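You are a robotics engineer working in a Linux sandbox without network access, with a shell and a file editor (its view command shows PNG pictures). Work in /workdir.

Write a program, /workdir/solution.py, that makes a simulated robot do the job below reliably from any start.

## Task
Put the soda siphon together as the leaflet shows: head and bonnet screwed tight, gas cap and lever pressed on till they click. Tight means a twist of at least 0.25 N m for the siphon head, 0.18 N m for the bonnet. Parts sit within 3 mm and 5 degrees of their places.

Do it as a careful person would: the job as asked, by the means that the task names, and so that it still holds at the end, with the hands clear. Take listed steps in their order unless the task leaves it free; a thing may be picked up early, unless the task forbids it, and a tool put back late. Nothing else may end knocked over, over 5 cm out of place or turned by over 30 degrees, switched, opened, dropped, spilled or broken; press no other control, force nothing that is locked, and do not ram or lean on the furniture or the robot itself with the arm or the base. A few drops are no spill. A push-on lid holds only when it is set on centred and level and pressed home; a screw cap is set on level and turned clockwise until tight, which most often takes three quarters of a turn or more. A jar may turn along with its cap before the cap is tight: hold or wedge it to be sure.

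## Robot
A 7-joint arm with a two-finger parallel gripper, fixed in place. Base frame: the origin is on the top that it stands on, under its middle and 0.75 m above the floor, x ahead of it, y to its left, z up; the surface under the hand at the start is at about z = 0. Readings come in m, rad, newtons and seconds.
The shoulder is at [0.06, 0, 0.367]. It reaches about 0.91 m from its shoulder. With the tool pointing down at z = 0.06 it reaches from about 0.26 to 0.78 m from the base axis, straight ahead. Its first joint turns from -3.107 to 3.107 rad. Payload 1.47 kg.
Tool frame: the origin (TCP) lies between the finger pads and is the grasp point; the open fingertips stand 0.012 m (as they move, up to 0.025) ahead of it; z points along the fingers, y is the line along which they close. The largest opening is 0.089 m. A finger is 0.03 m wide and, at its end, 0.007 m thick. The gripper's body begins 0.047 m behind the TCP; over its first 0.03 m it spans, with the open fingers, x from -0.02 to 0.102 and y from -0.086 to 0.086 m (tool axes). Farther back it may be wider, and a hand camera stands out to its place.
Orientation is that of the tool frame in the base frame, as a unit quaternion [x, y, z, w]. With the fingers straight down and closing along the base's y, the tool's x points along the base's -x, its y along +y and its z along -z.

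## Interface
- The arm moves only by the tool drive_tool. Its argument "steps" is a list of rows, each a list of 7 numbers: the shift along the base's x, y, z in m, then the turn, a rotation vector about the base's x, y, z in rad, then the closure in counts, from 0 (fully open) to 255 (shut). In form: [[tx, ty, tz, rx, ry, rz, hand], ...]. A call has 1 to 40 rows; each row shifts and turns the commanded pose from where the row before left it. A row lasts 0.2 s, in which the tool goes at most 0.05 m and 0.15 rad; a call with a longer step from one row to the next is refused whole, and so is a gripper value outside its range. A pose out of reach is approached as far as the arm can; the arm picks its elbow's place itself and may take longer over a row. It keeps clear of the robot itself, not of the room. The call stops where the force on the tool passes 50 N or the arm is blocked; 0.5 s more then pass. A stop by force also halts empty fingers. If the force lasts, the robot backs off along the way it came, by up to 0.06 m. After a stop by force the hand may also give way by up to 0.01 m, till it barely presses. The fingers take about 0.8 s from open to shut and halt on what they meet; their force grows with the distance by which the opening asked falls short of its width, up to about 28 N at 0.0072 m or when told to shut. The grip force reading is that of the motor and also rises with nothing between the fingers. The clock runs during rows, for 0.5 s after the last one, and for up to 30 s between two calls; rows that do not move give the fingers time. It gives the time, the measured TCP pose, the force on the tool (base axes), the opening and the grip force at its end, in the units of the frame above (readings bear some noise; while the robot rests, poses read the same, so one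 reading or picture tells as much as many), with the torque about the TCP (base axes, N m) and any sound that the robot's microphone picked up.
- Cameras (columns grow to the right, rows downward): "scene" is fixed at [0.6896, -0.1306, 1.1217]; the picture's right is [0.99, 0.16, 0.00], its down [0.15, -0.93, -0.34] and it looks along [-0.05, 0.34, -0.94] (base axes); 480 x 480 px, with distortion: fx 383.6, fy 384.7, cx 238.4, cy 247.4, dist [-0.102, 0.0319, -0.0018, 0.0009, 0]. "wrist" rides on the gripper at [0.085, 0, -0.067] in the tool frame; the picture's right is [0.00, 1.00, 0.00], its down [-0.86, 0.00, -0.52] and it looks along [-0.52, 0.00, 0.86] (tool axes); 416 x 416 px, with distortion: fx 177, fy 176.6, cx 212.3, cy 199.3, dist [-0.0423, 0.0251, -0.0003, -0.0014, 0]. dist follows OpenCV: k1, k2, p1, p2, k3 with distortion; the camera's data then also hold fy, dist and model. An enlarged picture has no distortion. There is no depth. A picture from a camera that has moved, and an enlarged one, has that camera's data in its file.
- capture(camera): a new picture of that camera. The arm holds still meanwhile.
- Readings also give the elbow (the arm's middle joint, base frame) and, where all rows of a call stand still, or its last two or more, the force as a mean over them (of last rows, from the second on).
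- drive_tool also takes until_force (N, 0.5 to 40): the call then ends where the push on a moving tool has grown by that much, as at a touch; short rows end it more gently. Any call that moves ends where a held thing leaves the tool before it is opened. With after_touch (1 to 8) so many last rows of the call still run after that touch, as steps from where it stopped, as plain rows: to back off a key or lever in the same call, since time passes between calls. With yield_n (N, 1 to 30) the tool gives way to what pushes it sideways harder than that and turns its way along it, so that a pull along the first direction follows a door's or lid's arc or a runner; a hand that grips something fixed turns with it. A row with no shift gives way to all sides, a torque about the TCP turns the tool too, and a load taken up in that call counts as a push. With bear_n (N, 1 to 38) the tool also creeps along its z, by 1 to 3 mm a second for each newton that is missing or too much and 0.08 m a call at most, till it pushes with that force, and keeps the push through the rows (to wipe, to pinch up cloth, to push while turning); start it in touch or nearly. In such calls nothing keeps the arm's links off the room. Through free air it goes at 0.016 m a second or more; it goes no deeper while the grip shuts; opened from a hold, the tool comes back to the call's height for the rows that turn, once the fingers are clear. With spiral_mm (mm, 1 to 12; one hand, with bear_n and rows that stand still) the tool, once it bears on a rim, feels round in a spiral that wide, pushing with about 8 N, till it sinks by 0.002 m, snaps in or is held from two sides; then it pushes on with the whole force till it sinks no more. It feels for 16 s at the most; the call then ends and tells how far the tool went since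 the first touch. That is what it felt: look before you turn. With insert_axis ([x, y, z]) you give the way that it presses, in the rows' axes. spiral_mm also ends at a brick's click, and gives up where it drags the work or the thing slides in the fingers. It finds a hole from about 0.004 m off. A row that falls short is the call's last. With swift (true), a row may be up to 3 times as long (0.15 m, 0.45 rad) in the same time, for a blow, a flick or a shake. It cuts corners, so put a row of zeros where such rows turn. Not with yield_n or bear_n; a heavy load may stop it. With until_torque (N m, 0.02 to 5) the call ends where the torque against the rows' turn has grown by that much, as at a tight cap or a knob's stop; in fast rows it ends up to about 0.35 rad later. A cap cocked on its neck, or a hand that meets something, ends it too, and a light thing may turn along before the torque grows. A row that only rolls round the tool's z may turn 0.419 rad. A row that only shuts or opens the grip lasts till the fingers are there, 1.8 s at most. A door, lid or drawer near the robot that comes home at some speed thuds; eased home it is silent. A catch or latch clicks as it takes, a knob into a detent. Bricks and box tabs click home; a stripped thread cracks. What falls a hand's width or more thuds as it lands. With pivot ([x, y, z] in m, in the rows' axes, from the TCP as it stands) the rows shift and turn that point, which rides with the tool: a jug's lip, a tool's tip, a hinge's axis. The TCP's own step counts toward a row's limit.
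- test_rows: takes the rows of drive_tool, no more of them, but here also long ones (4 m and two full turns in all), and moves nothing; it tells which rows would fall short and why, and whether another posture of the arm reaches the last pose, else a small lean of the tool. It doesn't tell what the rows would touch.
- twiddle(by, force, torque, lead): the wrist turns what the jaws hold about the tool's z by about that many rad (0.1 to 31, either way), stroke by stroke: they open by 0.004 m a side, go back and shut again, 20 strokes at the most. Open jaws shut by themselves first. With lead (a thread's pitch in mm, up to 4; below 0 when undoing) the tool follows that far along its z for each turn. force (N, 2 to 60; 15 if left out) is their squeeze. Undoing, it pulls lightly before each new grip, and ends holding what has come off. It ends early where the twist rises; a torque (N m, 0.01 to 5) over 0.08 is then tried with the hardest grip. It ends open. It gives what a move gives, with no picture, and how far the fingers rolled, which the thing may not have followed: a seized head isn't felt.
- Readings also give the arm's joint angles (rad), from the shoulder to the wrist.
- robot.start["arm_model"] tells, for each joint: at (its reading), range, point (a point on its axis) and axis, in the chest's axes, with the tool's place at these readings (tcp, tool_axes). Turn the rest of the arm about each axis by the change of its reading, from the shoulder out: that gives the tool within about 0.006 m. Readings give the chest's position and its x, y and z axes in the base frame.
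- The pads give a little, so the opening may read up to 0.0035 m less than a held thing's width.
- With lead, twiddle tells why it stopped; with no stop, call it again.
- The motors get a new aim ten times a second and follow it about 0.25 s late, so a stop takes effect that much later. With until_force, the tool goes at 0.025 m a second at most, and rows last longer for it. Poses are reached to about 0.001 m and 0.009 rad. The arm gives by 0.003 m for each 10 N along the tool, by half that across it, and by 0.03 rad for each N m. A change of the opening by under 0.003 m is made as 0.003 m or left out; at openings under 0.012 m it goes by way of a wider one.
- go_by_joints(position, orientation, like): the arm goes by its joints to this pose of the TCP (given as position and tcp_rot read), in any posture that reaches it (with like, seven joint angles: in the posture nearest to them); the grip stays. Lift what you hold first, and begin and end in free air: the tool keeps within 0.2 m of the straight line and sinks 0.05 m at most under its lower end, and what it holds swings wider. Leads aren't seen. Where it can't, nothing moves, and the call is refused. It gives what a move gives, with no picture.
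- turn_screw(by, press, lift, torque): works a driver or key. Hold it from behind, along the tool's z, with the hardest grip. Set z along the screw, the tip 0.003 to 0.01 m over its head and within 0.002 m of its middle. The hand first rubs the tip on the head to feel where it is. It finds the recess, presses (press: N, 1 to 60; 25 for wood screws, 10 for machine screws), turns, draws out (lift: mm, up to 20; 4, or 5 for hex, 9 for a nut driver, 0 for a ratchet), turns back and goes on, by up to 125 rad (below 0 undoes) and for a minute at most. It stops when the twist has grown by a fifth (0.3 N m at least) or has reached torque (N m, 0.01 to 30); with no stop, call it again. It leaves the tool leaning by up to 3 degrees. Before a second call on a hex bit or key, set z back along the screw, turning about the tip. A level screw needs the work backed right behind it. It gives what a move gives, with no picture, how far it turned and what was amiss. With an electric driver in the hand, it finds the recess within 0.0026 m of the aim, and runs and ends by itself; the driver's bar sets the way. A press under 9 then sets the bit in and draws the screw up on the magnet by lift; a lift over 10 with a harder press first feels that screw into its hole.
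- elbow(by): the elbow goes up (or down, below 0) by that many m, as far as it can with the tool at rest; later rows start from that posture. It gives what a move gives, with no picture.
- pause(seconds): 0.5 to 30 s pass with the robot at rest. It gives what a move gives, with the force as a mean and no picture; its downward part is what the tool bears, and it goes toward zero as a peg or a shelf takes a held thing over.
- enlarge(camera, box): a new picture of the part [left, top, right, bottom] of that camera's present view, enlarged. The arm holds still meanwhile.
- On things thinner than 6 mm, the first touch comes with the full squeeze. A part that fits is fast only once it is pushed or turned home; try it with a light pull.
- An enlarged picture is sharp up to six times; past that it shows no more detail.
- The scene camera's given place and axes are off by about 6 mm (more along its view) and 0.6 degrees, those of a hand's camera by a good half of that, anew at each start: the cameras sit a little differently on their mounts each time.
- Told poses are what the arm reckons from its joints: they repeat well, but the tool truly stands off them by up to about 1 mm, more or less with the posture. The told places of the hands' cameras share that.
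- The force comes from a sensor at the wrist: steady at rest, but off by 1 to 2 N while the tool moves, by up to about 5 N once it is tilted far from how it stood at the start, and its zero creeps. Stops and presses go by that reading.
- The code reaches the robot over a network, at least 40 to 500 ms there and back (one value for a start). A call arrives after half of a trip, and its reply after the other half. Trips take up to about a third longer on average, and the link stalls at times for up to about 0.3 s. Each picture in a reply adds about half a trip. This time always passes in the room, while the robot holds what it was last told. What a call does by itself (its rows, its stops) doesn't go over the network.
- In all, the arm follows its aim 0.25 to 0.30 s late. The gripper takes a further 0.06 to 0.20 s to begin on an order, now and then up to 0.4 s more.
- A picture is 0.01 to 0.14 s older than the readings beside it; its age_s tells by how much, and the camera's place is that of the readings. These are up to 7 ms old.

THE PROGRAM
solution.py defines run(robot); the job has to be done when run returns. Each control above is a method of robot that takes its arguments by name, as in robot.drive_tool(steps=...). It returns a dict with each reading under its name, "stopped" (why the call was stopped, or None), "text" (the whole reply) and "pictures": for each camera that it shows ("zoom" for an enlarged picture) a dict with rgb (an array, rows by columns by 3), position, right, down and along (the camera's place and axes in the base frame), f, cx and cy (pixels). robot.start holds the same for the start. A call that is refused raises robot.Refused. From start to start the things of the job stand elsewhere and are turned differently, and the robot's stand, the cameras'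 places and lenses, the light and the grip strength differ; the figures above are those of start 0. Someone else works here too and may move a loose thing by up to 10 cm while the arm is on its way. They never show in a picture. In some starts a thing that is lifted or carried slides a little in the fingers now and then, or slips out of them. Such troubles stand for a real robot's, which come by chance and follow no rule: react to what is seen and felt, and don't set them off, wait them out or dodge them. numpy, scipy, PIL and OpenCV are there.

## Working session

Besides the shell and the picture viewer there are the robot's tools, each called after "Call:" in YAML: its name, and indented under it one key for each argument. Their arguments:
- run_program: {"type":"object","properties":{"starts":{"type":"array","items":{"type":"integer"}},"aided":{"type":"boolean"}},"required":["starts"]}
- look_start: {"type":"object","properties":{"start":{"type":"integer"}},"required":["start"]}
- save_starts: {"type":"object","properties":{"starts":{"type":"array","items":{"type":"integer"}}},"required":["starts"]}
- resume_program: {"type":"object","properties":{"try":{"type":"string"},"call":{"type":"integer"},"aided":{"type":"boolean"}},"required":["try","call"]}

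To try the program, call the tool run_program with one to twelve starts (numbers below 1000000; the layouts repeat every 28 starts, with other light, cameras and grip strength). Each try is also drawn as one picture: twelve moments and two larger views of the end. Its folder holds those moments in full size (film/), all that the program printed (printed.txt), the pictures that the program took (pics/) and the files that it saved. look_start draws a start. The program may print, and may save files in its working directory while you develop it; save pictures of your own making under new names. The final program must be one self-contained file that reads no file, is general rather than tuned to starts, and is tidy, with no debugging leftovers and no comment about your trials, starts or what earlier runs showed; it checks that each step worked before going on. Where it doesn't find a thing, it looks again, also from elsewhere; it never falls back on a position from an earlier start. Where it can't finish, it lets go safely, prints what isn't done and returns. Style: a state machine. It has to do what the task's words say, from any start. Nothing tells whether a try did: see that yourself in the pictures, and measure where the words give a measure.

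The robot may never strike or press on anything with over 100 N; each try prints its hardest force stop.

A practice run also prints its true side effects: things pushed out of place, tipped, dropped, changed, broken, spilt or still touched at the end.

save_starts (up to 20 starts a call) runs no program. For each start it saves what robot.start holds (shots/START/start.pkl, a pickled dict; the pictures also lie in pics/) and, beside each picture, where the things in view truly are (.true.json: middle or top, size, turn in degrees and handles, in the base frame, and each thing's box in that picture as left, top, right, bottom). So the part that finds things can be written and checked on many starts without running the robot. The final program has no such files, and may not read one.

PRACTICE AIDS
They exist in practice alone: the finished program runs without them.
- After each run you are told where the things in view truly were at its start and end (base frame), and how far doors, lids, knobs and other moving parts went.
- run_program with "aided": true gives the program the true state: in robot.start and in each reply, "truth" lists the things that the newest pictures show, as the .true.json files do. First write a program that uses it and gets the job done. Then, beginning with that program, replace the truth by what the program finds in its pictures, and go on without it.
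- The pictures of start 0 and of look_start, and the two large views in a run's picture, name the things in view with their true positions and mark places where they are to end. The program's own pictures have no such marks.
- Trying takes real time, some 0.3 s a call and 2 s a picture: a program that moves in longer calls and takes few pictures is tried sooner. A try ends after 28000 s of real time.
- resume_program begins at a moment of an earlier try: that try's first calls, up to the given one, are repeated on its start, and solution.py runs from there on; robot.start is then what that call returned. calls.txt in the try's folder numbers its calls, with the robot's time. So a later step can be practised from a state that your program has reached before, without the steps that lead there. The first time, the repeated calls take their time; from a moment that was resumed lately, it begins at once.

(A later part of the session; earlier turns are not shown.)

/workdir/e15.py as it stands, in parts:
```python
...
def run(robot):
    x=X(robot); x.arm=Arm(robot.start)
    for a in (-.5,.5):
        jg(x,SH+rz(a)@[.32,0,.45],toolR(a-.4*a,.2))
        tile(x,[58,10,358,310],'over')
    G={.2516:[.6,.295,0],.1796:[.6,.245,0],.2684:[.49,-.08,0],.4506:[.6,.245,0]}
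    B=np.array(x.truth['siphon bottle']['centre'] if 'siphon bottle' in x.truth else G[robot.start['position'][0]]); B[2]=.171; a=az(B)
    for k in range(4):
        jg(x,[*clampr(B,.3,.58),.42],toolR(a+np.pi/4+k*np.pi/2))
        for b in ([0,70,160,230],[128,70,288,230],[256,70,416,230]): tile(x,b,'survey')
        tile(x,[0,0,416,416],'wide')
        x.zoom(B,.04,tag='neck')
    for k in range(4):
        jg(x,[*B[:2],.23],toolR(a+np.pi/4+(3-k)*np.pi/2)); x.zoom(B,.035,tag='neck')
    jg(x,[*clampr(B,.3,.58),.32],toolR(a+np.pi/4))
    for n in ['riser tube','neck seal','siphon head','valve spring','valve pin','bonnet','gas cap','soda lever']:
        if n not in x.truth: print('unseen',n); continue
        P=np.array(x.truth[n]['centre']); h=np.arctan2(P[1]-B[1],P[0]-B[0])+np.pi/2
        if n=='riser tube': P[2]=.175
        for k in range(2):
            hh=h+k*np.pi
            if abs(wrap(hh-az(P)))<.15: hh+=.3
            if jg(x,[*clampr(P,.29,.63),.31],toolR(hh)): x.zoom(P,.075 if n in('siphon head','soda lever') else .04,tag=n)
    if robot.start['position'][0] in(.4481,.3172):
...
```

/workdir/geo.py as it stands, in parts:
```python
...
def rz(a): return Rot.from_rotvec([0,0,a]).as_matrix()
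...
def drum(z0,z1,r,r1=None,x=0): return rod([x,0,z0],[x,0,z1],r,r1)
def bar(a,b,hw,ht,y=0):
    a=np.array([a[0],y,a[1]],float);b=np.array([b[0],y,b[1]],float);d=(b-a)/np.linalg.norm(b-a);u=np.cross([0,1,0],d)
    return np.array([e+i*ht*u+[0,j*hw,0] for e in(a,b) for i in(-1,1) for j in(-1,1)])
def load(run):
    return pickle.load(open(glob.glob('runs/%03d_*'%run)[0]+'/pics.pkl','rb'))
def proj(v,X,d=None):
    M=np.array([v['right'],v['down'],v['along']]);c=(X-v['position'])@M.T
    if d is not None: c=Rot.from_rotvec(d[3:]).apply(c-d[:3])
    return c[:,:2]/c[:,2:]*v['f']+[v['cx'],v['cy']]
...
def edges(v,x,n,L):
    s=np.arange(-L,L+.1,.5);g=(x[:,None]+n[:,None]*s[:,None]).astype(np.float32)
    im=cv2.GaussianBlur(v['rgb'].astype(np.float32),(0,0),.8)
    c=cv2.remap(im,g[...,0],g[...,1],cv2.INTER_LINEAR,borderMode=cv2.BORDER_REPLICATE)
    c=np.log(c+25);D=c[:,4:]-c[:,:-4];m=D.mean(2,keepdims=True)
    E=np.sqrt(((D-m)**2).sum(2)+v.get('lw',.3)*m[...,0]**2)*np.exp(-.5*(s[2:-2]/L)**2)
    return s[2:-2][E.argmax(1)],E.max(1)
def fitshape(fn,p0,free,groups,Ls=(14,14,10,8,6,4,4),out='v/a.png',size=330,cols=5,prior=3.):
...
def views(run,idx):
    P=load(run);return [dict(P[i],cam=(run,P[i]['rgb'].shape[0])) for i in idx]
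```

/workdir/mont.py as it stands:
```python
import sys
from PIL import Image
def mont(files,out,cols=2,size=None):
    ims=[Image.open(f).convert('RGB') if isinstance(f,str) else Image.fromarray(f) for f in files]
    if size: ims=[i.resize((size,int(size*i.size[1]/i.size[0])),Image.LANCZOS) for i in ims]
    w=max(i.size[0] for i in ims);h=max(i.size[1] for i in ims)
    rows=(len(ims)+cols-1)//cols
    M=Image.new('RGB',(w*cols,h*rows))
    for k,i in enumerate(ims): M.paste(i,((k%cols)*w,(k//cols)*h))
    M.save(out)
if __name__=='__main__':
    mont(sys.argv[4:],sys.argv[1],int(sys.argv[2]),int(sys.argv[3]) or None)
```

View /workdir/v/a.png

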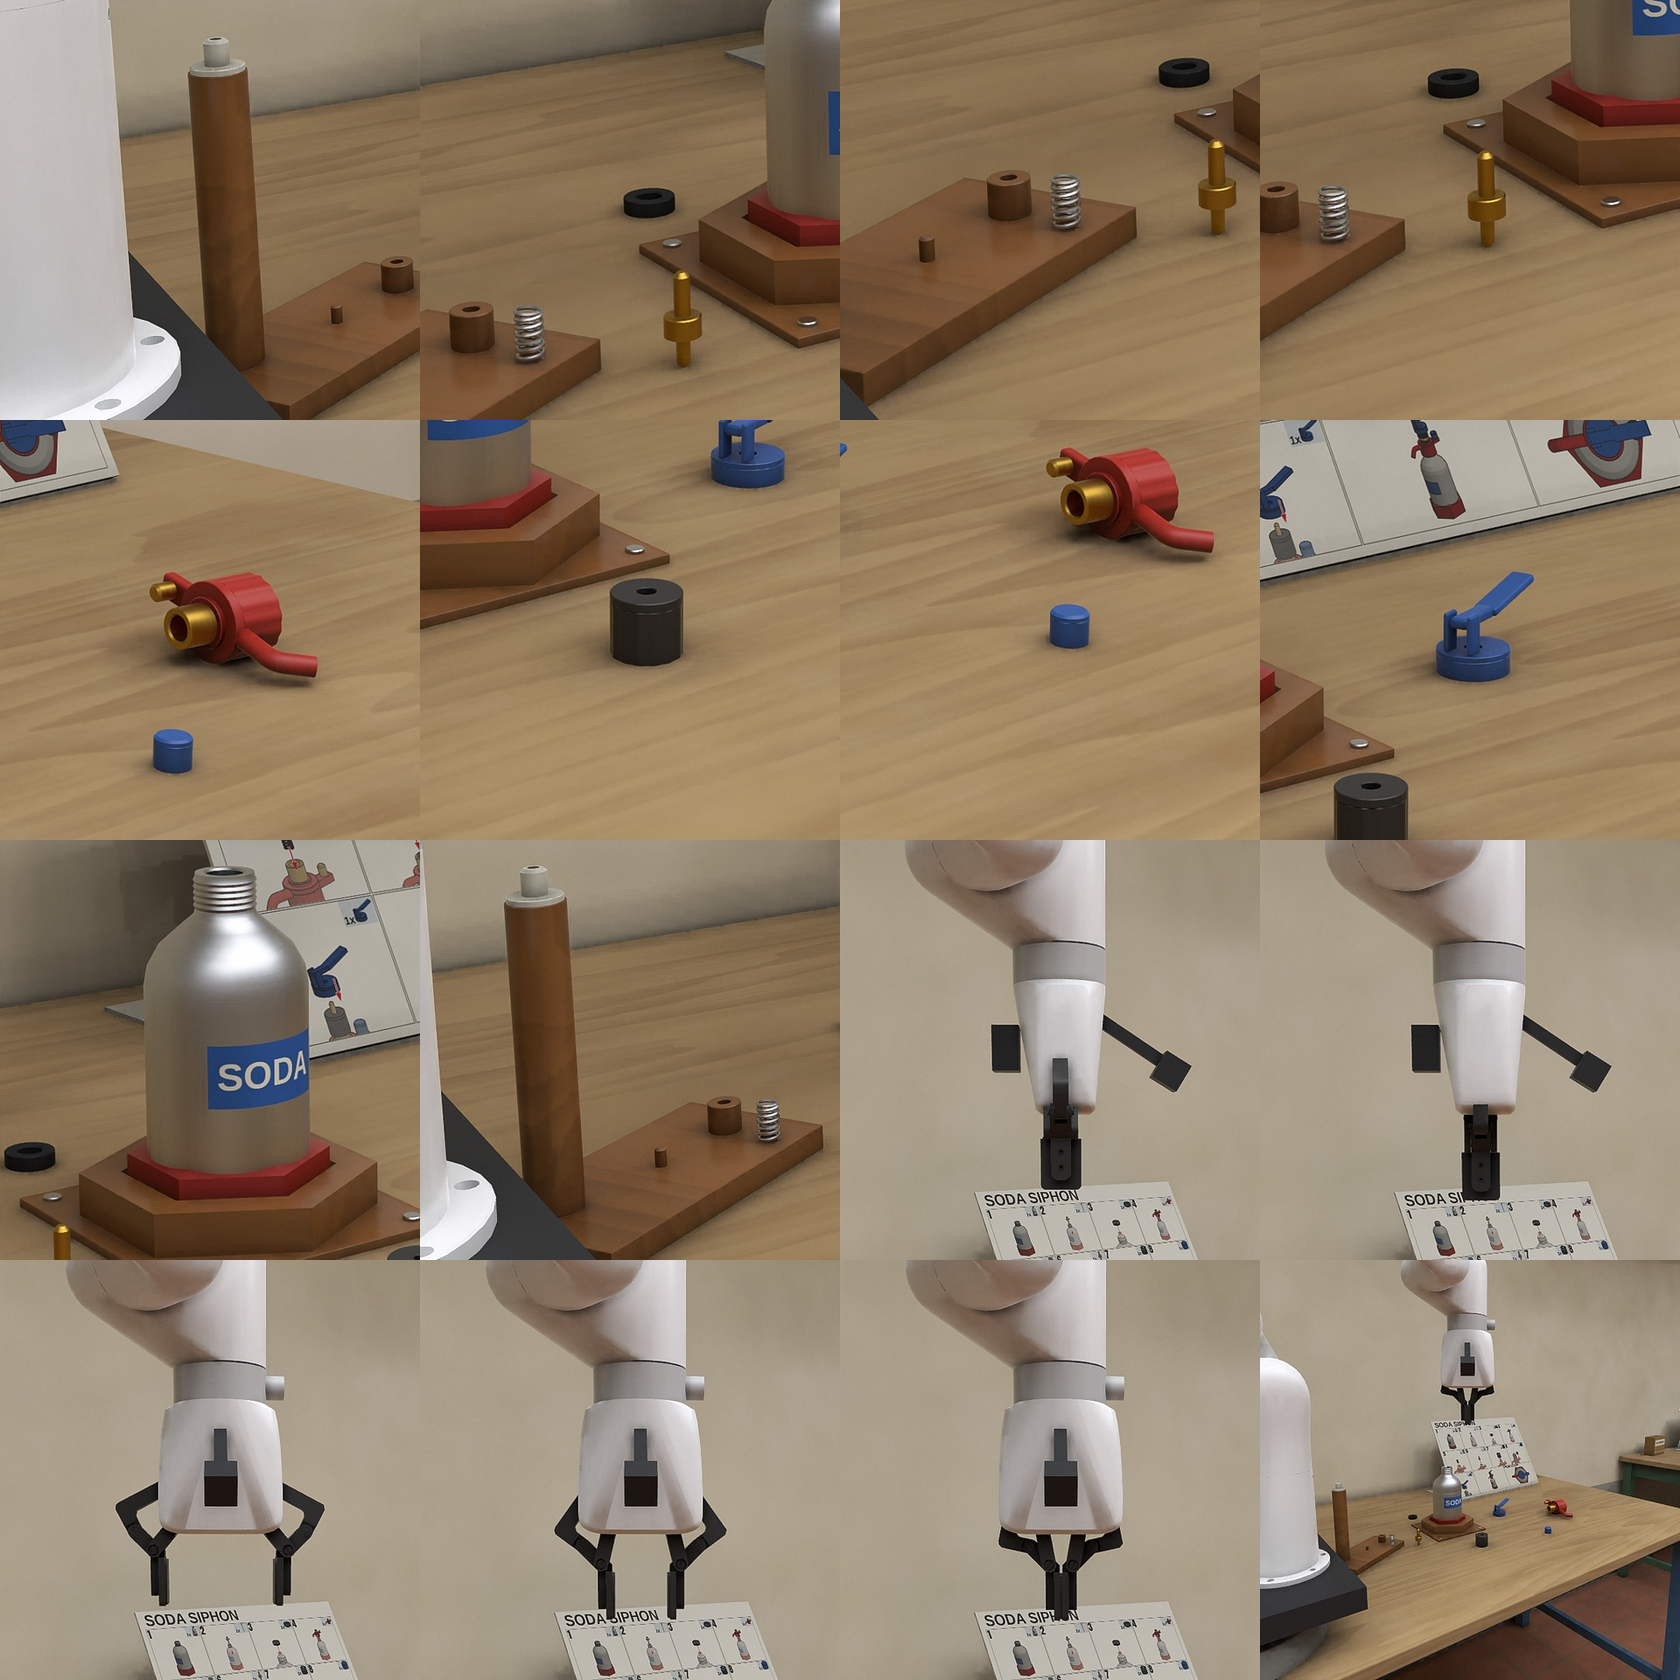

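```bash
cd /workdir && cat > c3.py <<'E'
import pickle,numpy as np,cv2
from geo import proj
from mont import mont
P=pickle.load(open('runs/018_start16/pics.pkl','rb'))
ims=[]
for i,ax in ((52,0),(54,1),(55,1),(56,1)):
    p=P[i]; k=2.6
    u,v=np.meshgrid(np.arange(-120,120,1/k),np.arange(-250,50,1/k))
    X=p['p']+(u[...,None]*p['R'][:,ax]+v[...,None]*p['R'][:,2])/1000
    g=proj(p,X.reshape(-1,3)).reshape(*u.shape,2).astype(np.float32)
    im=cv2.remap(p['rgb'],g[...,0],g[...,1],cv2.INTER_CUBIC)
    im=(255*(im/255.)**.6).astype(np.uint8)
    for a in range(-120,120,20): x=int((a+120)*k); cv2.line(im,(x,0),(x,2000),(0,160,0) if a else (255,0,0),1); cv2.putText(im,str(a),(x+1,12),0,.4,(0,0,255))
    for a in range(-240,50,20): y=int((a+250)*k); cv2.line(im,(0,y),(2000,y),(0,160,0) if a else (255,0,0),1); cv2.putText(im,str(a),(1,y-2),0,.4,(0,0,255))
    ims.append(im); print(p['opening'])
mont(ims[:2]+ims[3:],'v/a.png',3,None)
E
python3 c3.py
```

```text
0.0888
0.0888
0.0445
0.0
```

View /workdir/v/a.png

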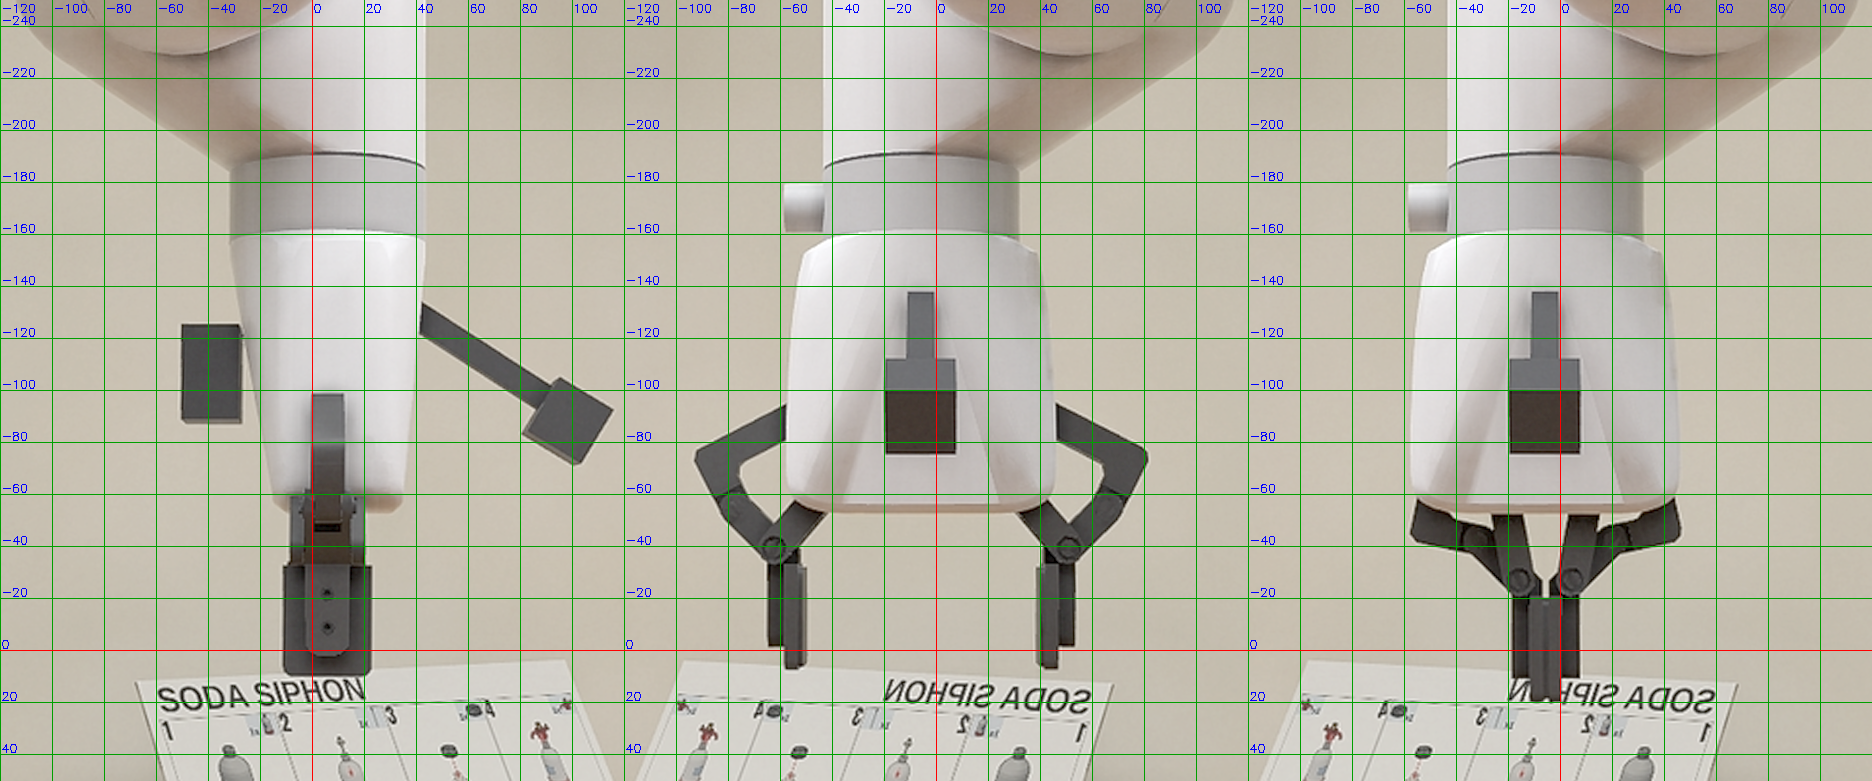

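```bash
cd /workdir
cat > c4.py <<'E'
import pickle,numpy as np,cv2
from geo import proj
from mont import mont
P=pickle.load(open('runs/018_start16/pics.pkl','rb'))
ims=[]
T=P[-1]['truth']
def rect(p,o,h,W,z0,z1,k,g):
    if h is None: d=o-p['position']; h=np.arctan2(d[1],d[0])-np.pi/2
    u,v=np.meshgrid(np.arange(-W,W,1/k),np.arange(z1,z0,-1/k))
    X=o+(u[...,None]*[np.cos(h),np.sin(h),0]+v[...,None]*[0,0,1])/1000
    m=proj(p,X.reshape(-1,3)).reshape(*u.shape,2).astype(np.float32)
    im=cv2.remap(p['rgb'],m[...,0],m[...,1],cv2.INTER_CUBIC); im=(255*(im/255.)**.7).astype(np.uint8)
    for a in range(-W,W,g): x=int((a+W)*k); cv2.line(im,(x,0),(x,2000),(0,160,0),1); cv2.putText(im,str(a),(x+1,12),0,.35,(0,0,255))
    for a in range(z0,z1,g): y=int((z1-a)*k); cv2.line(im,(0,y),(2000,y),(0,160,0),1); cv2.putText(im,str(a),(1,y-2),0,.35,(0,0,255))
    ims.append(im)
c=lambda n:np.array([*T[n]['centre'][:2],0])
rect(P[45],c('valve pin'),None,30,-20,50,9,5)
rect(P[50],c('siphon bottle'),None,90,-20,190,3,10)
rect(P[42],c('riser tube'),None,30,130,200,9,5)
mont(ims,'v/a.png',3,None)
E
python3 c4.py; cat > g2.py <<'E'
from geo import *
import sys
def lever(p):
    return [drum(0,p['h'],19.4),bar((p['lx'],p['h']),(p['lx'],p['lz']),p['lw'],p['lt']),bar((p['a0'],p['az']),(p['a1'],p['az1']),p['aw'],2),bar((p['a1'],p['az1']),(p['bx'],p['bz']),p['bw'],2)]
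p0=dict(h=13,lx=-12,lz=33,lw=8,lt=4,a0=-16,az=28,a1=15,az1=28,aw=4.5,bx=55,bz=39,bw=6.5)
a=np.radians(-180+90);t=np.array([.269,.108,0])-rz(a)@[.018,0,0]
P=pickle.load(open('runs/018_start16/pics.pkl','rb')); a2=np.radians(-69+90);t2=np.array([.702,.255,0])-rz(a2)@[.018,0,0]
P3=pickle.load(open('runs/018_start3/pics.pkl','rb')); a3=np.radians(65+90);t3=np.array([.735,.252,0])-rz(a3)@[.018,0,0]
v3=[dict(p,cam='b') for p in P3 if p['tag']=='side soda lever']
def shift(v,X,px):
    u=proj(v,X[None])[0]; v['cx']+=px[0]-u[0]; v['cy']+=px[1]-u[1]
v=dict(P[49],cam='a'); shift(v,t2+[0,0,.006],np.array([213,242])*480/420)
fitshape(lever,p0,list(p0),[(views(4,[6,7,8,9]),rz(a),t,np.array([1,1,0,0,0,1])),([v],rz(a2),t2,np.array([0,0,0,0,0,1]))],cols=5,size=380,Ls=(20,14,10,8,6,4,4),out='v/b.png')
E
python3 g2.py
```

```text
{'h': 12.4, 'lx': -12.1, 'lz': 33.2, 'lw': 8.0, 'lt': 4.4, 'a0': -16.8, 'az': 29.1, 'a1': 12.3, 'az1': 28.8, 'aw': 4.9, 'bx': 53.7, 'bz': 37.8, 'bw': 6.4}
pose [[ 1.19 -0.15 -0.    0.    0.   -0.39]
 [ 0.    0.   -0.   -0.    0.   -0.11]]
cam [[-0.51 -0.92  0.91  0.39 -0.44 -0.63]
 [ 0.08  0.5  -4.56  0.32 -0.11 -1.01]] mad 0.41491435851687025
```

View /workdir/v/a.png

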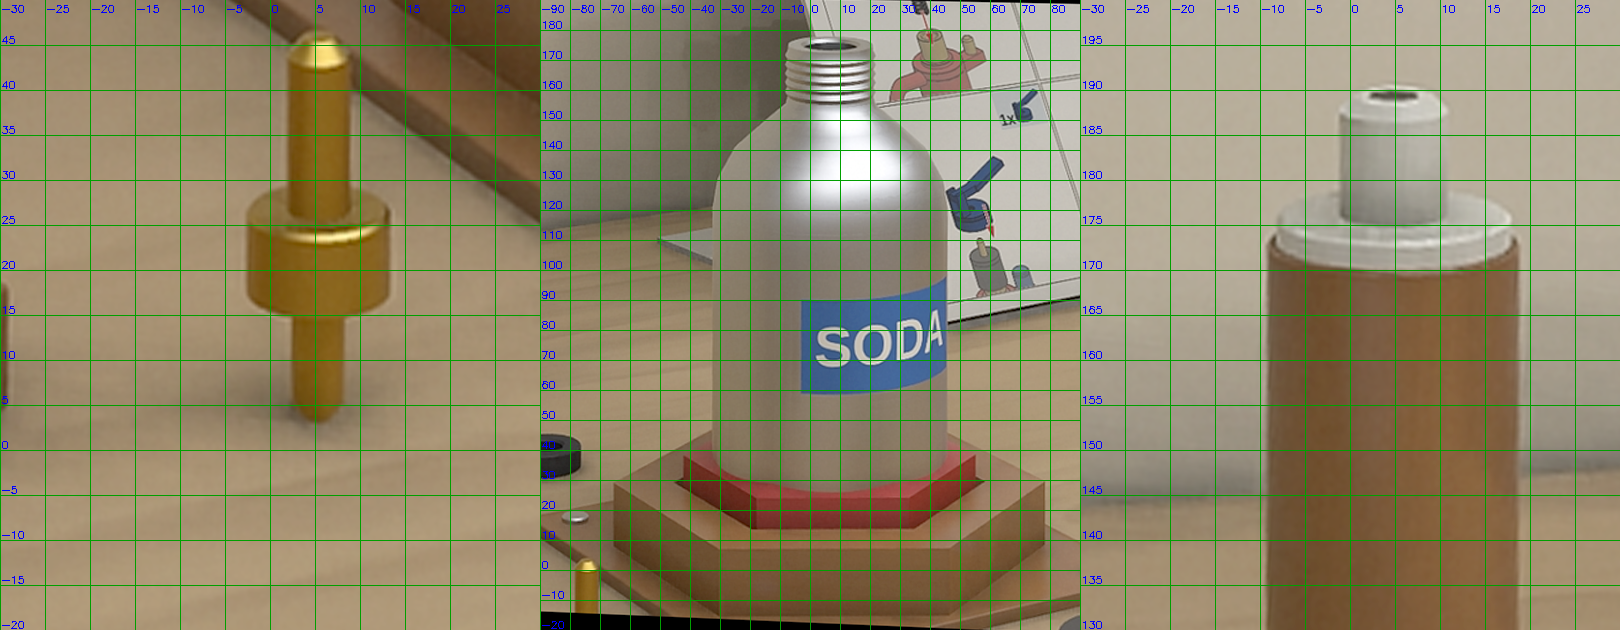

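View /workdir/v/b.png

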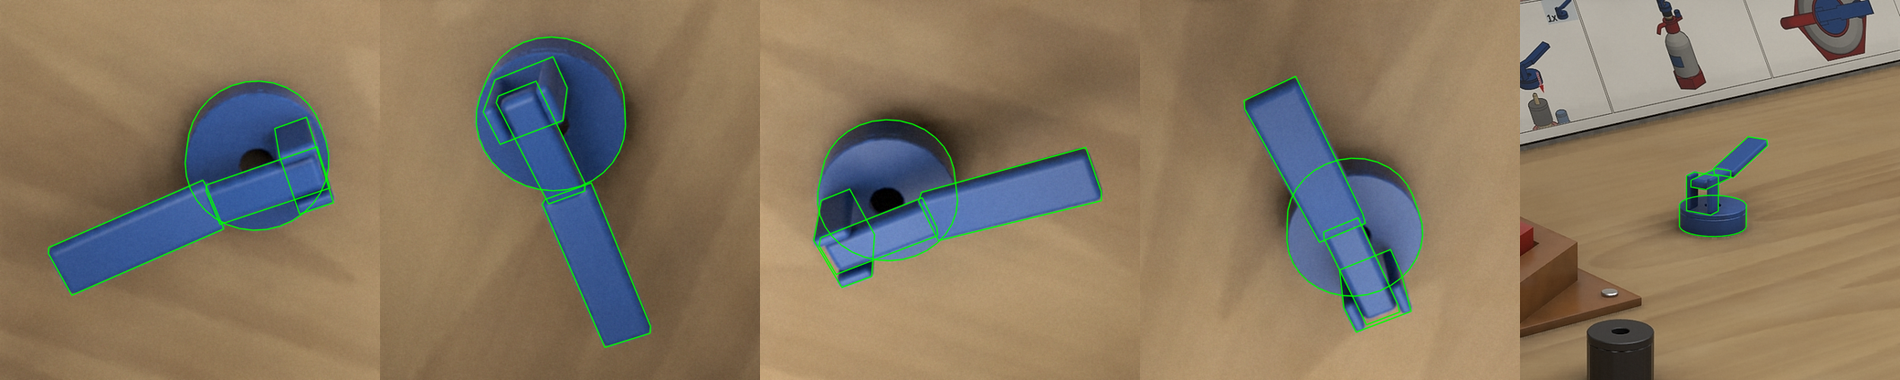

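```bash
cd /workdir
mkdir -p src && cat > src/a_base.py <<'E'
"""Puts the soda siphon together as its leaflet shows.

The hand camera finds every part by its colour and outline. A part that lies, or stands where
the hand cannot come straight down on it, is first stood on a free spot of the table. Each part
is then set in its place by touch, screwed or pressed home, and checked by sight.
Lengths are in metres, except in the shape tables, which are in millimetres.
"""
from dataclasses import dataclass
from itertools import product

import cv2
import numpy as np
from scipy.ndimage import maximum_filter
from scipy.spatial.transform import Rotation

MM = 0.001
X, Y, UP = np.eye(3)


class Setback(Exception):
    """A step did not work out; the state machine recovers and tries again."""


# ----------------------------------------------------------------------------- poses

def frame(rotation=np.eye(3), position=(0, 0, 0)):
    pose = np.eye(4)
    pose[:3, :3], pose[:3, 3] = rotation, position
    return pose


def shift(vector):
    return frame(position=vector)


def turn(rotation_vector):
    return frame(Rotation.from_rotvec(rotation_vector).as_matrix())


def inverse(pose):
    return frame(pose[:3, :3].T, -pose[:3, :3].T @ pose[:3, 3])


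def placed(pose, points):
    return points @ pose[:3, :3].T + pose[:3, 3]


def about(centre, motion):
    return shift(centre) @ motion @ shift(-centre)


def turn_between(start, end):
    return Rotation.from_matrix(end[:3, :3] @ start[:3, :3].T).as_rotvec()


def wrapped(angle):
    return (angle + np.pi) % (2 * np.pi) - np.pi


def heading(vector):
    return np.arctan2(vector[1], vector[0])


def level(angle):
    return np.array([np.cos(angle), np.sin(angle), 0.0])


def lean(pose):
    """Angle between the pose's z axis and the vertical."""
    return np.arccos(np.clip(pose[2, 2], -1, 1))


def flat_distance(a, b):
    return np.hypot(a[0] - b[0], a[1] - b[1])


def looking(position, direction, tilt=0.0):
    """Tool pointing down, its camera looking along the heading `direction`."""
    return shift(position) @ turn(UP * direction) @ turn(Y * (np.pi - tilt))


# ----------------------------------------------------------------------------- shapes
# A shape is a list of convex pieces; a piece is a pair of end faces with matching corners.

def rod(start, end, radius, end_radius=None, sides=32):
    start, end = np.array(start, float), np.array(end, float)
    axis = (end - start) / np.linalg.norm(end - start)
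    angles = np.arange(sides)[:, None] * 2 * np.pi / sides
    circle = np.cos(angles) * np.cross(Y, axis) + np.sin(angles) * Y
    return np.array([start + radius * circle, end + (end_radius or radius) * circle]) * MM


def drum(low, high, radius, top_radius=None, x=0, y=0, sides=32):
    return rod((x, y, low), (x, y, high), radius, top_radius, sides)


def box(xs, ys, zs):
    corners = [(xs[0], ys[0]), (xs[1], ys[0]), (xs[1], ys[1]), (xs[0], ys[1])]
    return np.array([[(x, y, z) for x, y in corners] for z in zs]) * MM


def skin(piece, spacing):
    """Points spread over the surface of a piece."""
    def spread(a, b):
        return np.linspace(a, b, int(np.linalg.norm(b - a, axis=-1).max() / spacing) + 2)

    rims = np.concatenate(spread(piece, np.roll(piece, 1, axis=1))[:-1], axis=1)
    faces = spread(rims, rims.mean(axis=1, keepdims=True))
    points = np.concatenate([spread(*rims).reshape(-1, 3), faces.reshape(-1, 3)])
    return points[np.unique(np.round(points / spacing * 1.5), axis=0, return_index=True)[1]]


@dataclass(eq=False)
class Thing:
    """Shape with its z along the axis and its origin in the middle of the underside."""
    name: str
    colours: tuple
    pieces: list
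    rings: tuple = ()       # circular edges (height, radius, +1 if seen from above else -1)
    rests: tuple = (-UP,)   # directions that can point down when it lies still
    holds: tuple = ()       # round sections that the fingers can take (low, high, radius)
    round: bool = True

    def __post_init__(self):
        self.corners = np.concatenate([piece.reshape(-1, 3) for piece in self.pieces])
        low, high = self.corners.min(axis=0), self.corners.max(axis=0)
        self.middle = (low + high) / 2
        self.size = np.linalg.norm(self.corners - self.middle, axis=1).max()
        self.surface = np.concatenate([skin(piece, 6 * MM) for piece in self.pieces])

    def resting(self, down, yaw, spot):
        """Pose in which it rests, `down` pointing down, with its middle over `spot`."""
        down = np.array(down) / np.linalg.norm(down)
        axis = np.cross(down, -UP) if abs(down[2]) < 1 else X
        pose = turn(UP * yaw) @ turn(axis / np.linalg.norm(axis) * np.arccos(-down[2]))
        middle = placed(pose, self.middle)
        return shift(spot - np.array([*middle[:2], self.foot(pose)])) @ pose

    def foot(self, pose):
        return placed(pose, self.corners)[:, 2].min()


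RISER = Thing(
    "riser tube", ("grey",),
    [drum(0, 150, 4), drum(150, 153, 13), drum(153, 163.5, 6), drum(163.5, 166, 6, 4)],
    rings=((166, 2.8, 1), (153, 13, 1)), rests=(-UP, (1, 0, -0.06)), holds=((153, 165, 6),))
SEAL = Thing(
    "neck seal", ("grey",), [drum(0, 8, 13)], rings=((8, 6.7, 1),), holds=((0, 8, 13),))
HEAD = Thing(
    "siphon head", ("red", "brass"),
    [drum(0, 29, 21.8), drum(29, 33, 21), drum(33, 36, 13.6), drum(36, 54, 10.8),
     box((15, 45), (-6.2, 6.2), (18.2, 24.8)), drum(24.8, 36.5, 4.6, x=38),
     rod((-15, 0, 26), (-47.3, 0, 28.8), 5), rod((-47.3, 0, 28.8), (-59.3, 0, 12.5), 5)],
    rings=((54, 10.8, 1),), rests=(-UP, (-0.19, 1, 0), (-0.19, -1, 0)),
    holds=((0, 29, 21.8), (36, 54, 10.8)), round=False)
SPRING = Thing(
    "valve spring", ("grey",), [drum(0, 22, 5.9)], rings=((21.5, 4.2, 1),),
    rests=(-UP, X), holds=((0, 22, 5.8),))
PIN = Thing(
    "valve pin", ("brass",),
    [drum(0, 14, 2.9), drum(14, 22, 8), drum(22, 39, 3.5), drum(39, 42, 3.5, 1.8)],
    rings=((42, 1.8, 1),), rests=(-UP, X), holds=((22, 39, 3.4), (14, 22, 8)))
BONNET = Thing(
    "bonnet", ("grey",), [drum(0, 27, 15.4)], rings=((27, 4.3, 1), (0, 11, -1)),
    rests=(-UP, X, UP), holds=((0, 27, 15.4),))
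CAP = Thing(
    "gas cap", ("blue",), [drum(0, 14, 9), drum(14, 15, 9, 8)], rings=((0, 5, -1),),
    rests=(-UP, X, UP), holds=((0, 15, 9),))
LEVER = Thing(
    "soda lever", ("blue",),
    [drum(0, 12.6, 19.4), box((-16.5, -7.7), (-8, 8), (12.6, 33)),
     box((-16.8, 12.3), (-4.9, 4.9), (27, 31)),
     placed(shift((0.0123, 0, 0.029)) @ turn(Y * -0.22), box((0, 43), (-6.4, 6.4), (-2, 2)))],
    rests=(-UP, (0.2, 1, 0.25), (0.2, -1, 0.25)), holds=((0, 12.6, 19.4),), round=False)
PARTS = (RISER, SEAL, HEAD, SPRING, PIN, BONNET, CAP, LEVER)

NECK = Thing("neck", (), [drum(170, 171, 14.8)], rings=((171, 10.8, 1),))
BOTTLE = Thing(
    "bottle", (), [drum(5, 26, 75), drum(26, 35, 51), drum(35, 140, 40), drum(140, 155, 32),
                   drum(155, 171, 15)])
PLATE = Thing("bottle plate", ("brown", "red", "grey"), [box((-75, 75), (-75, 75), (0, 5))],
              round=False)
BOARD = Thing(
    "peg board", ("brown",),
    [box((-30, 140), (-60, 30), (0, 14)), drum(14, 168, 14), drum(14, 24, 3.5, x=55, y=-15),
     drum(14, 31, 10, x=107, y=-15)], round=False)
E
cat > src/b_sight.py <<'E'


# ----------------------------------------------------------------------------- sight

def ramp(value, low, high):
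    return np.clip((value - low) / (high - low), 0, 1)


def tint_of(rgb):
    """Log red/green and blue/green ratios, which shadows hardly change."""
    logs = np.log(rgb + 6)
    return logs[..., [0, 2]] - logs[..., [1]]


class Eye:
    """What is learnt about the hand camera: the table's tint in it and its mounting error."""

    def __init__(self):
        self.table_tint = None
        self.mount_error = np.zeros(6)

    def learn_tint(self, views):
        tints = np.concatenate([tint_of(view.rgb[::4, ::4]).reshape(-1, 2) for view in views])
        wooden = (tints[:, 1] < -0.18) & (tints[:, 0] < -tints[:, 1])
        self.table_tint = np.median(tints[wooden] if wooden.any() else tints, axis=0)


class View:
    """One undistorted picture of the hand camera."""

    def __init__(self, picture, eye):
        self.rgb = cv2.GaussianBlur(picture["rgb"].astype(np.float32), (0, 0), 0.8)
        axes = np.array([picture["right"], picture["down"], picture["along"]]).T
        self.told = frame(Rotation.from_matrix(axes).as_matrix(), picture["position"])
        self.focal, self.centre = picture["f"], np.array([picture["cx"], picture["cy"]])
        self.width, self.eye, self.classes = self.rgb.shape[1], eye, None

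    @property
    def pose(self):
        return self.told @ shift(self.eye.mount_error[:3]) @ turn(self.eye.mount_error[3:])

    def pixels(self, local):
        return local[..., :2] / np.maximum(local[..., 2:], MM) * self.focal + self.centre

    def project(self, points):
        return self.pixels(placed(inverse(self.pose), points))

    def shows(self, pixels, border=0):
        return ((pixels >= border) & (pixels <= self.width - 1 - border)).all(axis=-1)

    def colour(self, names):
        """How well each pixel matches any of the named colours, from 0 to 1."""
        if self.classes is None:
            tint = tint_of(self.rgb) - self.eye.table_tint
            warm, rosy = tint @ (0.49, -0.87), tint @ (0.87, 0.49)
            red, blue = ramp(rosy, 0.26, 0.40), ramp(warm, -0.45, -0.60)
            brown = ramp(rosy, 0.03, 0.08) * (1 - red)
            brass = ramp(rosy, -0.04, -0.12) * ramp(warm, 0.08, 0.25)
            grey = ramp(warm, -0.05, -0.17) * (1 - blue) * ramp(rosy, 0.10, 0.05)
            table = ramp(np.abs(rosy), 0.08, 0.05) * ramp(warm, -0.12, -0.06)
            self.classes = dict(red=red, blue=blue, brown=brown, brass=brass, grey=grey,
                                table=table)
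        return np.minimum(sum(self.classes[name] for name in names), 1).astype(np.float32)


def sample(image, pixels):
    pixels = pixels.astype(np.float32)
    return cv2.remap(image, pixels[..., 0], pixels[..., 1], cv2.INTER_LINEAR,
                     borderMode=cv2.BORDER_REPLICATE)


def mosaic(views, colours, points):
    """A colour's strength at a grid of points in each view; NaN where a view misses them."""
    layers = []
    for view in views:
        pixels = view.project(points)
        layers.append(np.where(view.shows(pixels), sample(view.colour(colours), pixels), np.nan))
    return np.array(layers)


def mean_seen(layers):
    return np.nansum(layers, axis=0) / np.maximum(np.isfinite(layers).sum(axis=0), 1)


def ground_grid(centre, reach, step, height):
    offsets = np.arange(-reach, reach + step / 2, step)
    xs, ys = np.meshgrid(centre[0] + offsets, centre[1] + offsets, indexing="ij")
    return np.dstack([xs, ys, np.full_like(xs, height)])


def ring_mean(image, inner, outer):
    """Mean over a ring round every cell; the radii are in cells."""
    offsets = np.arange(-int(outer) - 1, int(outer) + 2)
    radii = np.hypot(*np.meshgrid(offsets, offsets))
    kernel = ((radii >= inner) & (radii <= outer)).astype(float)
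    return cv2.filter2D(image, -1, kernel / kernel.sum())


def peaks(score, points, least, apart):
    """Points at the score's local maxima, the best first."""
    cells = np.argwhere((score == maximum_filter(score, apart)) & (score > least))
    return [points[i, j] for i, j in sorted(cells, key=lambda cell: -score[tuple(cell)])]


def filled(polygons, size):
    mask = np.zeros((size, size), np.uint8)
    for polygon in polygons:
        corners = cv2.convexHull(np.round(polygon.reshape(-1, 2) * 16).astype(np.int32))
        cv2.fillConvexPoly(mask, corners, 1, shift=4)
    return mask


def outline(thing, pose, view):
    """Visible edge points of a thing, in its own frame, with their normals in the picture."""
    to_camera = inverse(view.pose) @ pose
    polygons = [view.pixels(placed(to_camera, piece.reshape(-1, 3))) for piece in thing.pieces]
    loops = []
    for piece, polygon in zip(thing.pieces, polygons):
        hull = cv2.convexHull(polygon.astype(np.float32), returnPoints=False).ravel()
        loops.append((piece.reshape(-1, 3)[hull], polygons))
    for height, radius, side in thing.rings:
        if side * (inverse(to_camera)[2, 3] - height * MM) > 0:
            nearer = [polygon for piece, polygon in zip(thing.pieces, polygons)
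                      if (side * (piece[..., 2] - height * MM)).min() > -MM / 10]
            loops.append((drum(height, height + 1, radius)[0], nearer))
    points, normals = [], []
    for loop, covering in loops:
        loop = np.vstack([loop, loop[:1]])
        pixels = view.pixels(placed(to_camera, loop))
        sides = np.diff(pixels, axis=0)
        lengths = np.linalg.norm(sides, axis=1) + 1e-9
        ends = np.cumsum(lengths)
        marks = np.arange(0.5, ends[-1], np.clip(ends[-1] / 40, 2, 6))
        side = np.searchsorted(ends, marks)
        back = ((ends[side] - marks) / lengths[side])[:, None]
        normal = sides[side, ::-1] * (1, -1) / lengths[side, None]
        beside = pixels[side + 1] - sides[side] * back + 2.5 * normal
        keep = view.shows(beside, 4)
        columns, rows = np.round(beside[keep]).astype(int).T
        keep[keep] = filled(covering, view.width)[rows, columns] == 0
        points.append((loop[side + 1] * (1 - back) + loop[side] * back)[keep])
        normals.append(normal[keep])
    return np.concatenate(points), np.concatenate(normals)


def nearest_edges(view, pixels, normals, reach):
    """Offset along each normal to the clearest edge within reach, and that edge's contrast."""
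    steps = np.arange(-np.ceil(reach) - 1.5, np.ceil(reach) + 1.6, 0.5)
    profile = sample(view.rgb, pixels[:, None] + normals[:, None] * steps[:, None])
    ahead, behind = profile[:, 4:], profile[:, :-4]
    shade = ahead.sum(axis=2, keepdims=True) + behind.sum(axis=2, keepdims=True) + 150
    change = (ahead - behind) * 6 / shade
    tone = (ahead + behind + 50) * 3 / shade
    brightening = change.mean(axis=2, keepdims=True)
    contrast = np.sqrt(((change - tone * brightening) ** 2).sum(axis=2)
                       + 0.2 * brightening[..., 0] ** 2)
    steps = steps[2:-2]
    best = (contrast * np.exp(-0.5 * (steps / reach) ** 2))[:, 1:-1].argmax(axis=1) + 1
    before, peak, after = (contrast[np.arange(len(best)), best + i] for i in (-1, 0, 1))
    nudge = (after - before) / np.maximum(2 * (2 * peak - before - after), 1e-6)
    return steps[best] + 0.5 * np.clip(nudge, -1, 1), peak


def fit(thing, guess, views, doubt, reach=3 * MM, axes=np.eye(3), above=-1.0, calibrate=False):
    """Moves the thing's outline onto the edges in the views.

    `doubt` is the guess's uncertainty in three shifts and three turns along `axes`; edges
    lower than `above` are taken as hidden. With `calibrate`, the camera's mounting error is
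    fitted too. Returns the pose and the share of the outline that lies on edges.
    """
    eye, centre = views[0].eye, placed(guess, thing.middle)
    mount_doubt = np.repeat([3 * MM, 0.006], 3) if calibrate else np.full(6, 1e-7)
    prior = 1 / np.concatenate([doubt, mount_doubt]) ** 2
    change, pose, support = np.zeros(12), guess, 0.0
    for search in reach * np.array([1, 1, 0.7, 0.5, 0.3, 0.2, 0.1, 0.1]):
        rows, misses, weights, matched = [], [], [], []
        for view in views:
            points, normals = outline(thing, pose, view)
            points = placed(pose, points)
            points, normals = points[points[:, 2] > above], normals[points[:, 2] > above]
            if len(points) < 8:
                continue
            camera = view.pose
            local = placed(inverse(camera), points)
            pixel_size = local[:, 2].mean() / view.focal
            noise = np.hypot(0.25 * MM, 0.5 * pixel_size)
            offsets, contrast = nearest_edges(view, view.pixels(local), normals,
                                              max(search, 2.5 * noise) / pixel_size)
            miss = offsets * pixel_size
            pull = np.c_[normals, -(normals * local[:, :2]).sum(axis=1) / local[:, 2]]
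            world = pull @ camera[:3, :3].T
            rows.append(np.c_[world @ axes, np.cross(points - centre, world) @ axes,
                              -pull, -np.cross(local, pull)])
            misses.append(miss)
            trust = ramp(contrast, 0.015, 0.06) / (1 + (miss / max(search / 2, noise)) ** 2)
            weights.append(trust * 25 / len(points) / noise ** 2)
            matched.append(np.mean((np.abs(miss) < 1.5 * noise) * ramp(contrast, 0.015, 0.04)))
        if not rows:
            return guess, 0.0
        rows, misses, weights = map(np.concatenate, (rows, misses, weights))
        step = np.linalg.solve(rows.T @ (rows * weights[:, None]) + np.diag(prior),
                               rows.T @ (weights * misses) - prior * change)
        change += step
        if calibrate:
            eye.mount_error = eye.mount_error + step[6:]
        pose = shift(axes @ change[:3]) @ about(centre, turn(axes @ change[3:6])) @ guess
        support = np.mean(matched)
    return pose, support


def likeness(thing, pose, view, shifts):
    """How much the thing's colour fills its silhouette and no more, at each shift of it."""
    middle = placed(pose, thing.middle)
    camera = inverse(view.pose)
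    scale = min(1.0, 20 * placed(camera, middle)[2] / view.focal / min(thing.size, 0.07))
    key = (thing.colours, round(scale, 1))
    polygons = [view.pixels(placed(camera @ pose, piece)) * scale for piece in thing.pieces]
    corners = np.concatenate([polygon.reshape(-1, 2) for polygon in polygons])
    origin = np.floor(corners.min(axis=0)) - 5
    inside = filled([polygon - origin for polygon in polygons], int((corners - origin).max()) + 6)
    band = cv2.dilate(inside, np.ones((7, 7), np.uint8)) - inside
    template = (inside / inside.sum() - 0.8 * band / band.sum()).astype(np.float32)
    colour = cv2.resize(view.colour(thing.colours), None, fx=scale, fy=scale,
                        interpolation=cv2.INTER_AREA)
    match = cv2.filter2D(colour, -1, template, anchor=(0, 0), borderType=cv2.BORDER_CONSTANT)
    moves = view.pixels(placed(camera, middle + shifts)) - view.pixels(placed(camera, middle))
    return sample(match, origin + moves * scale)
E
```

```text
(no output)
```

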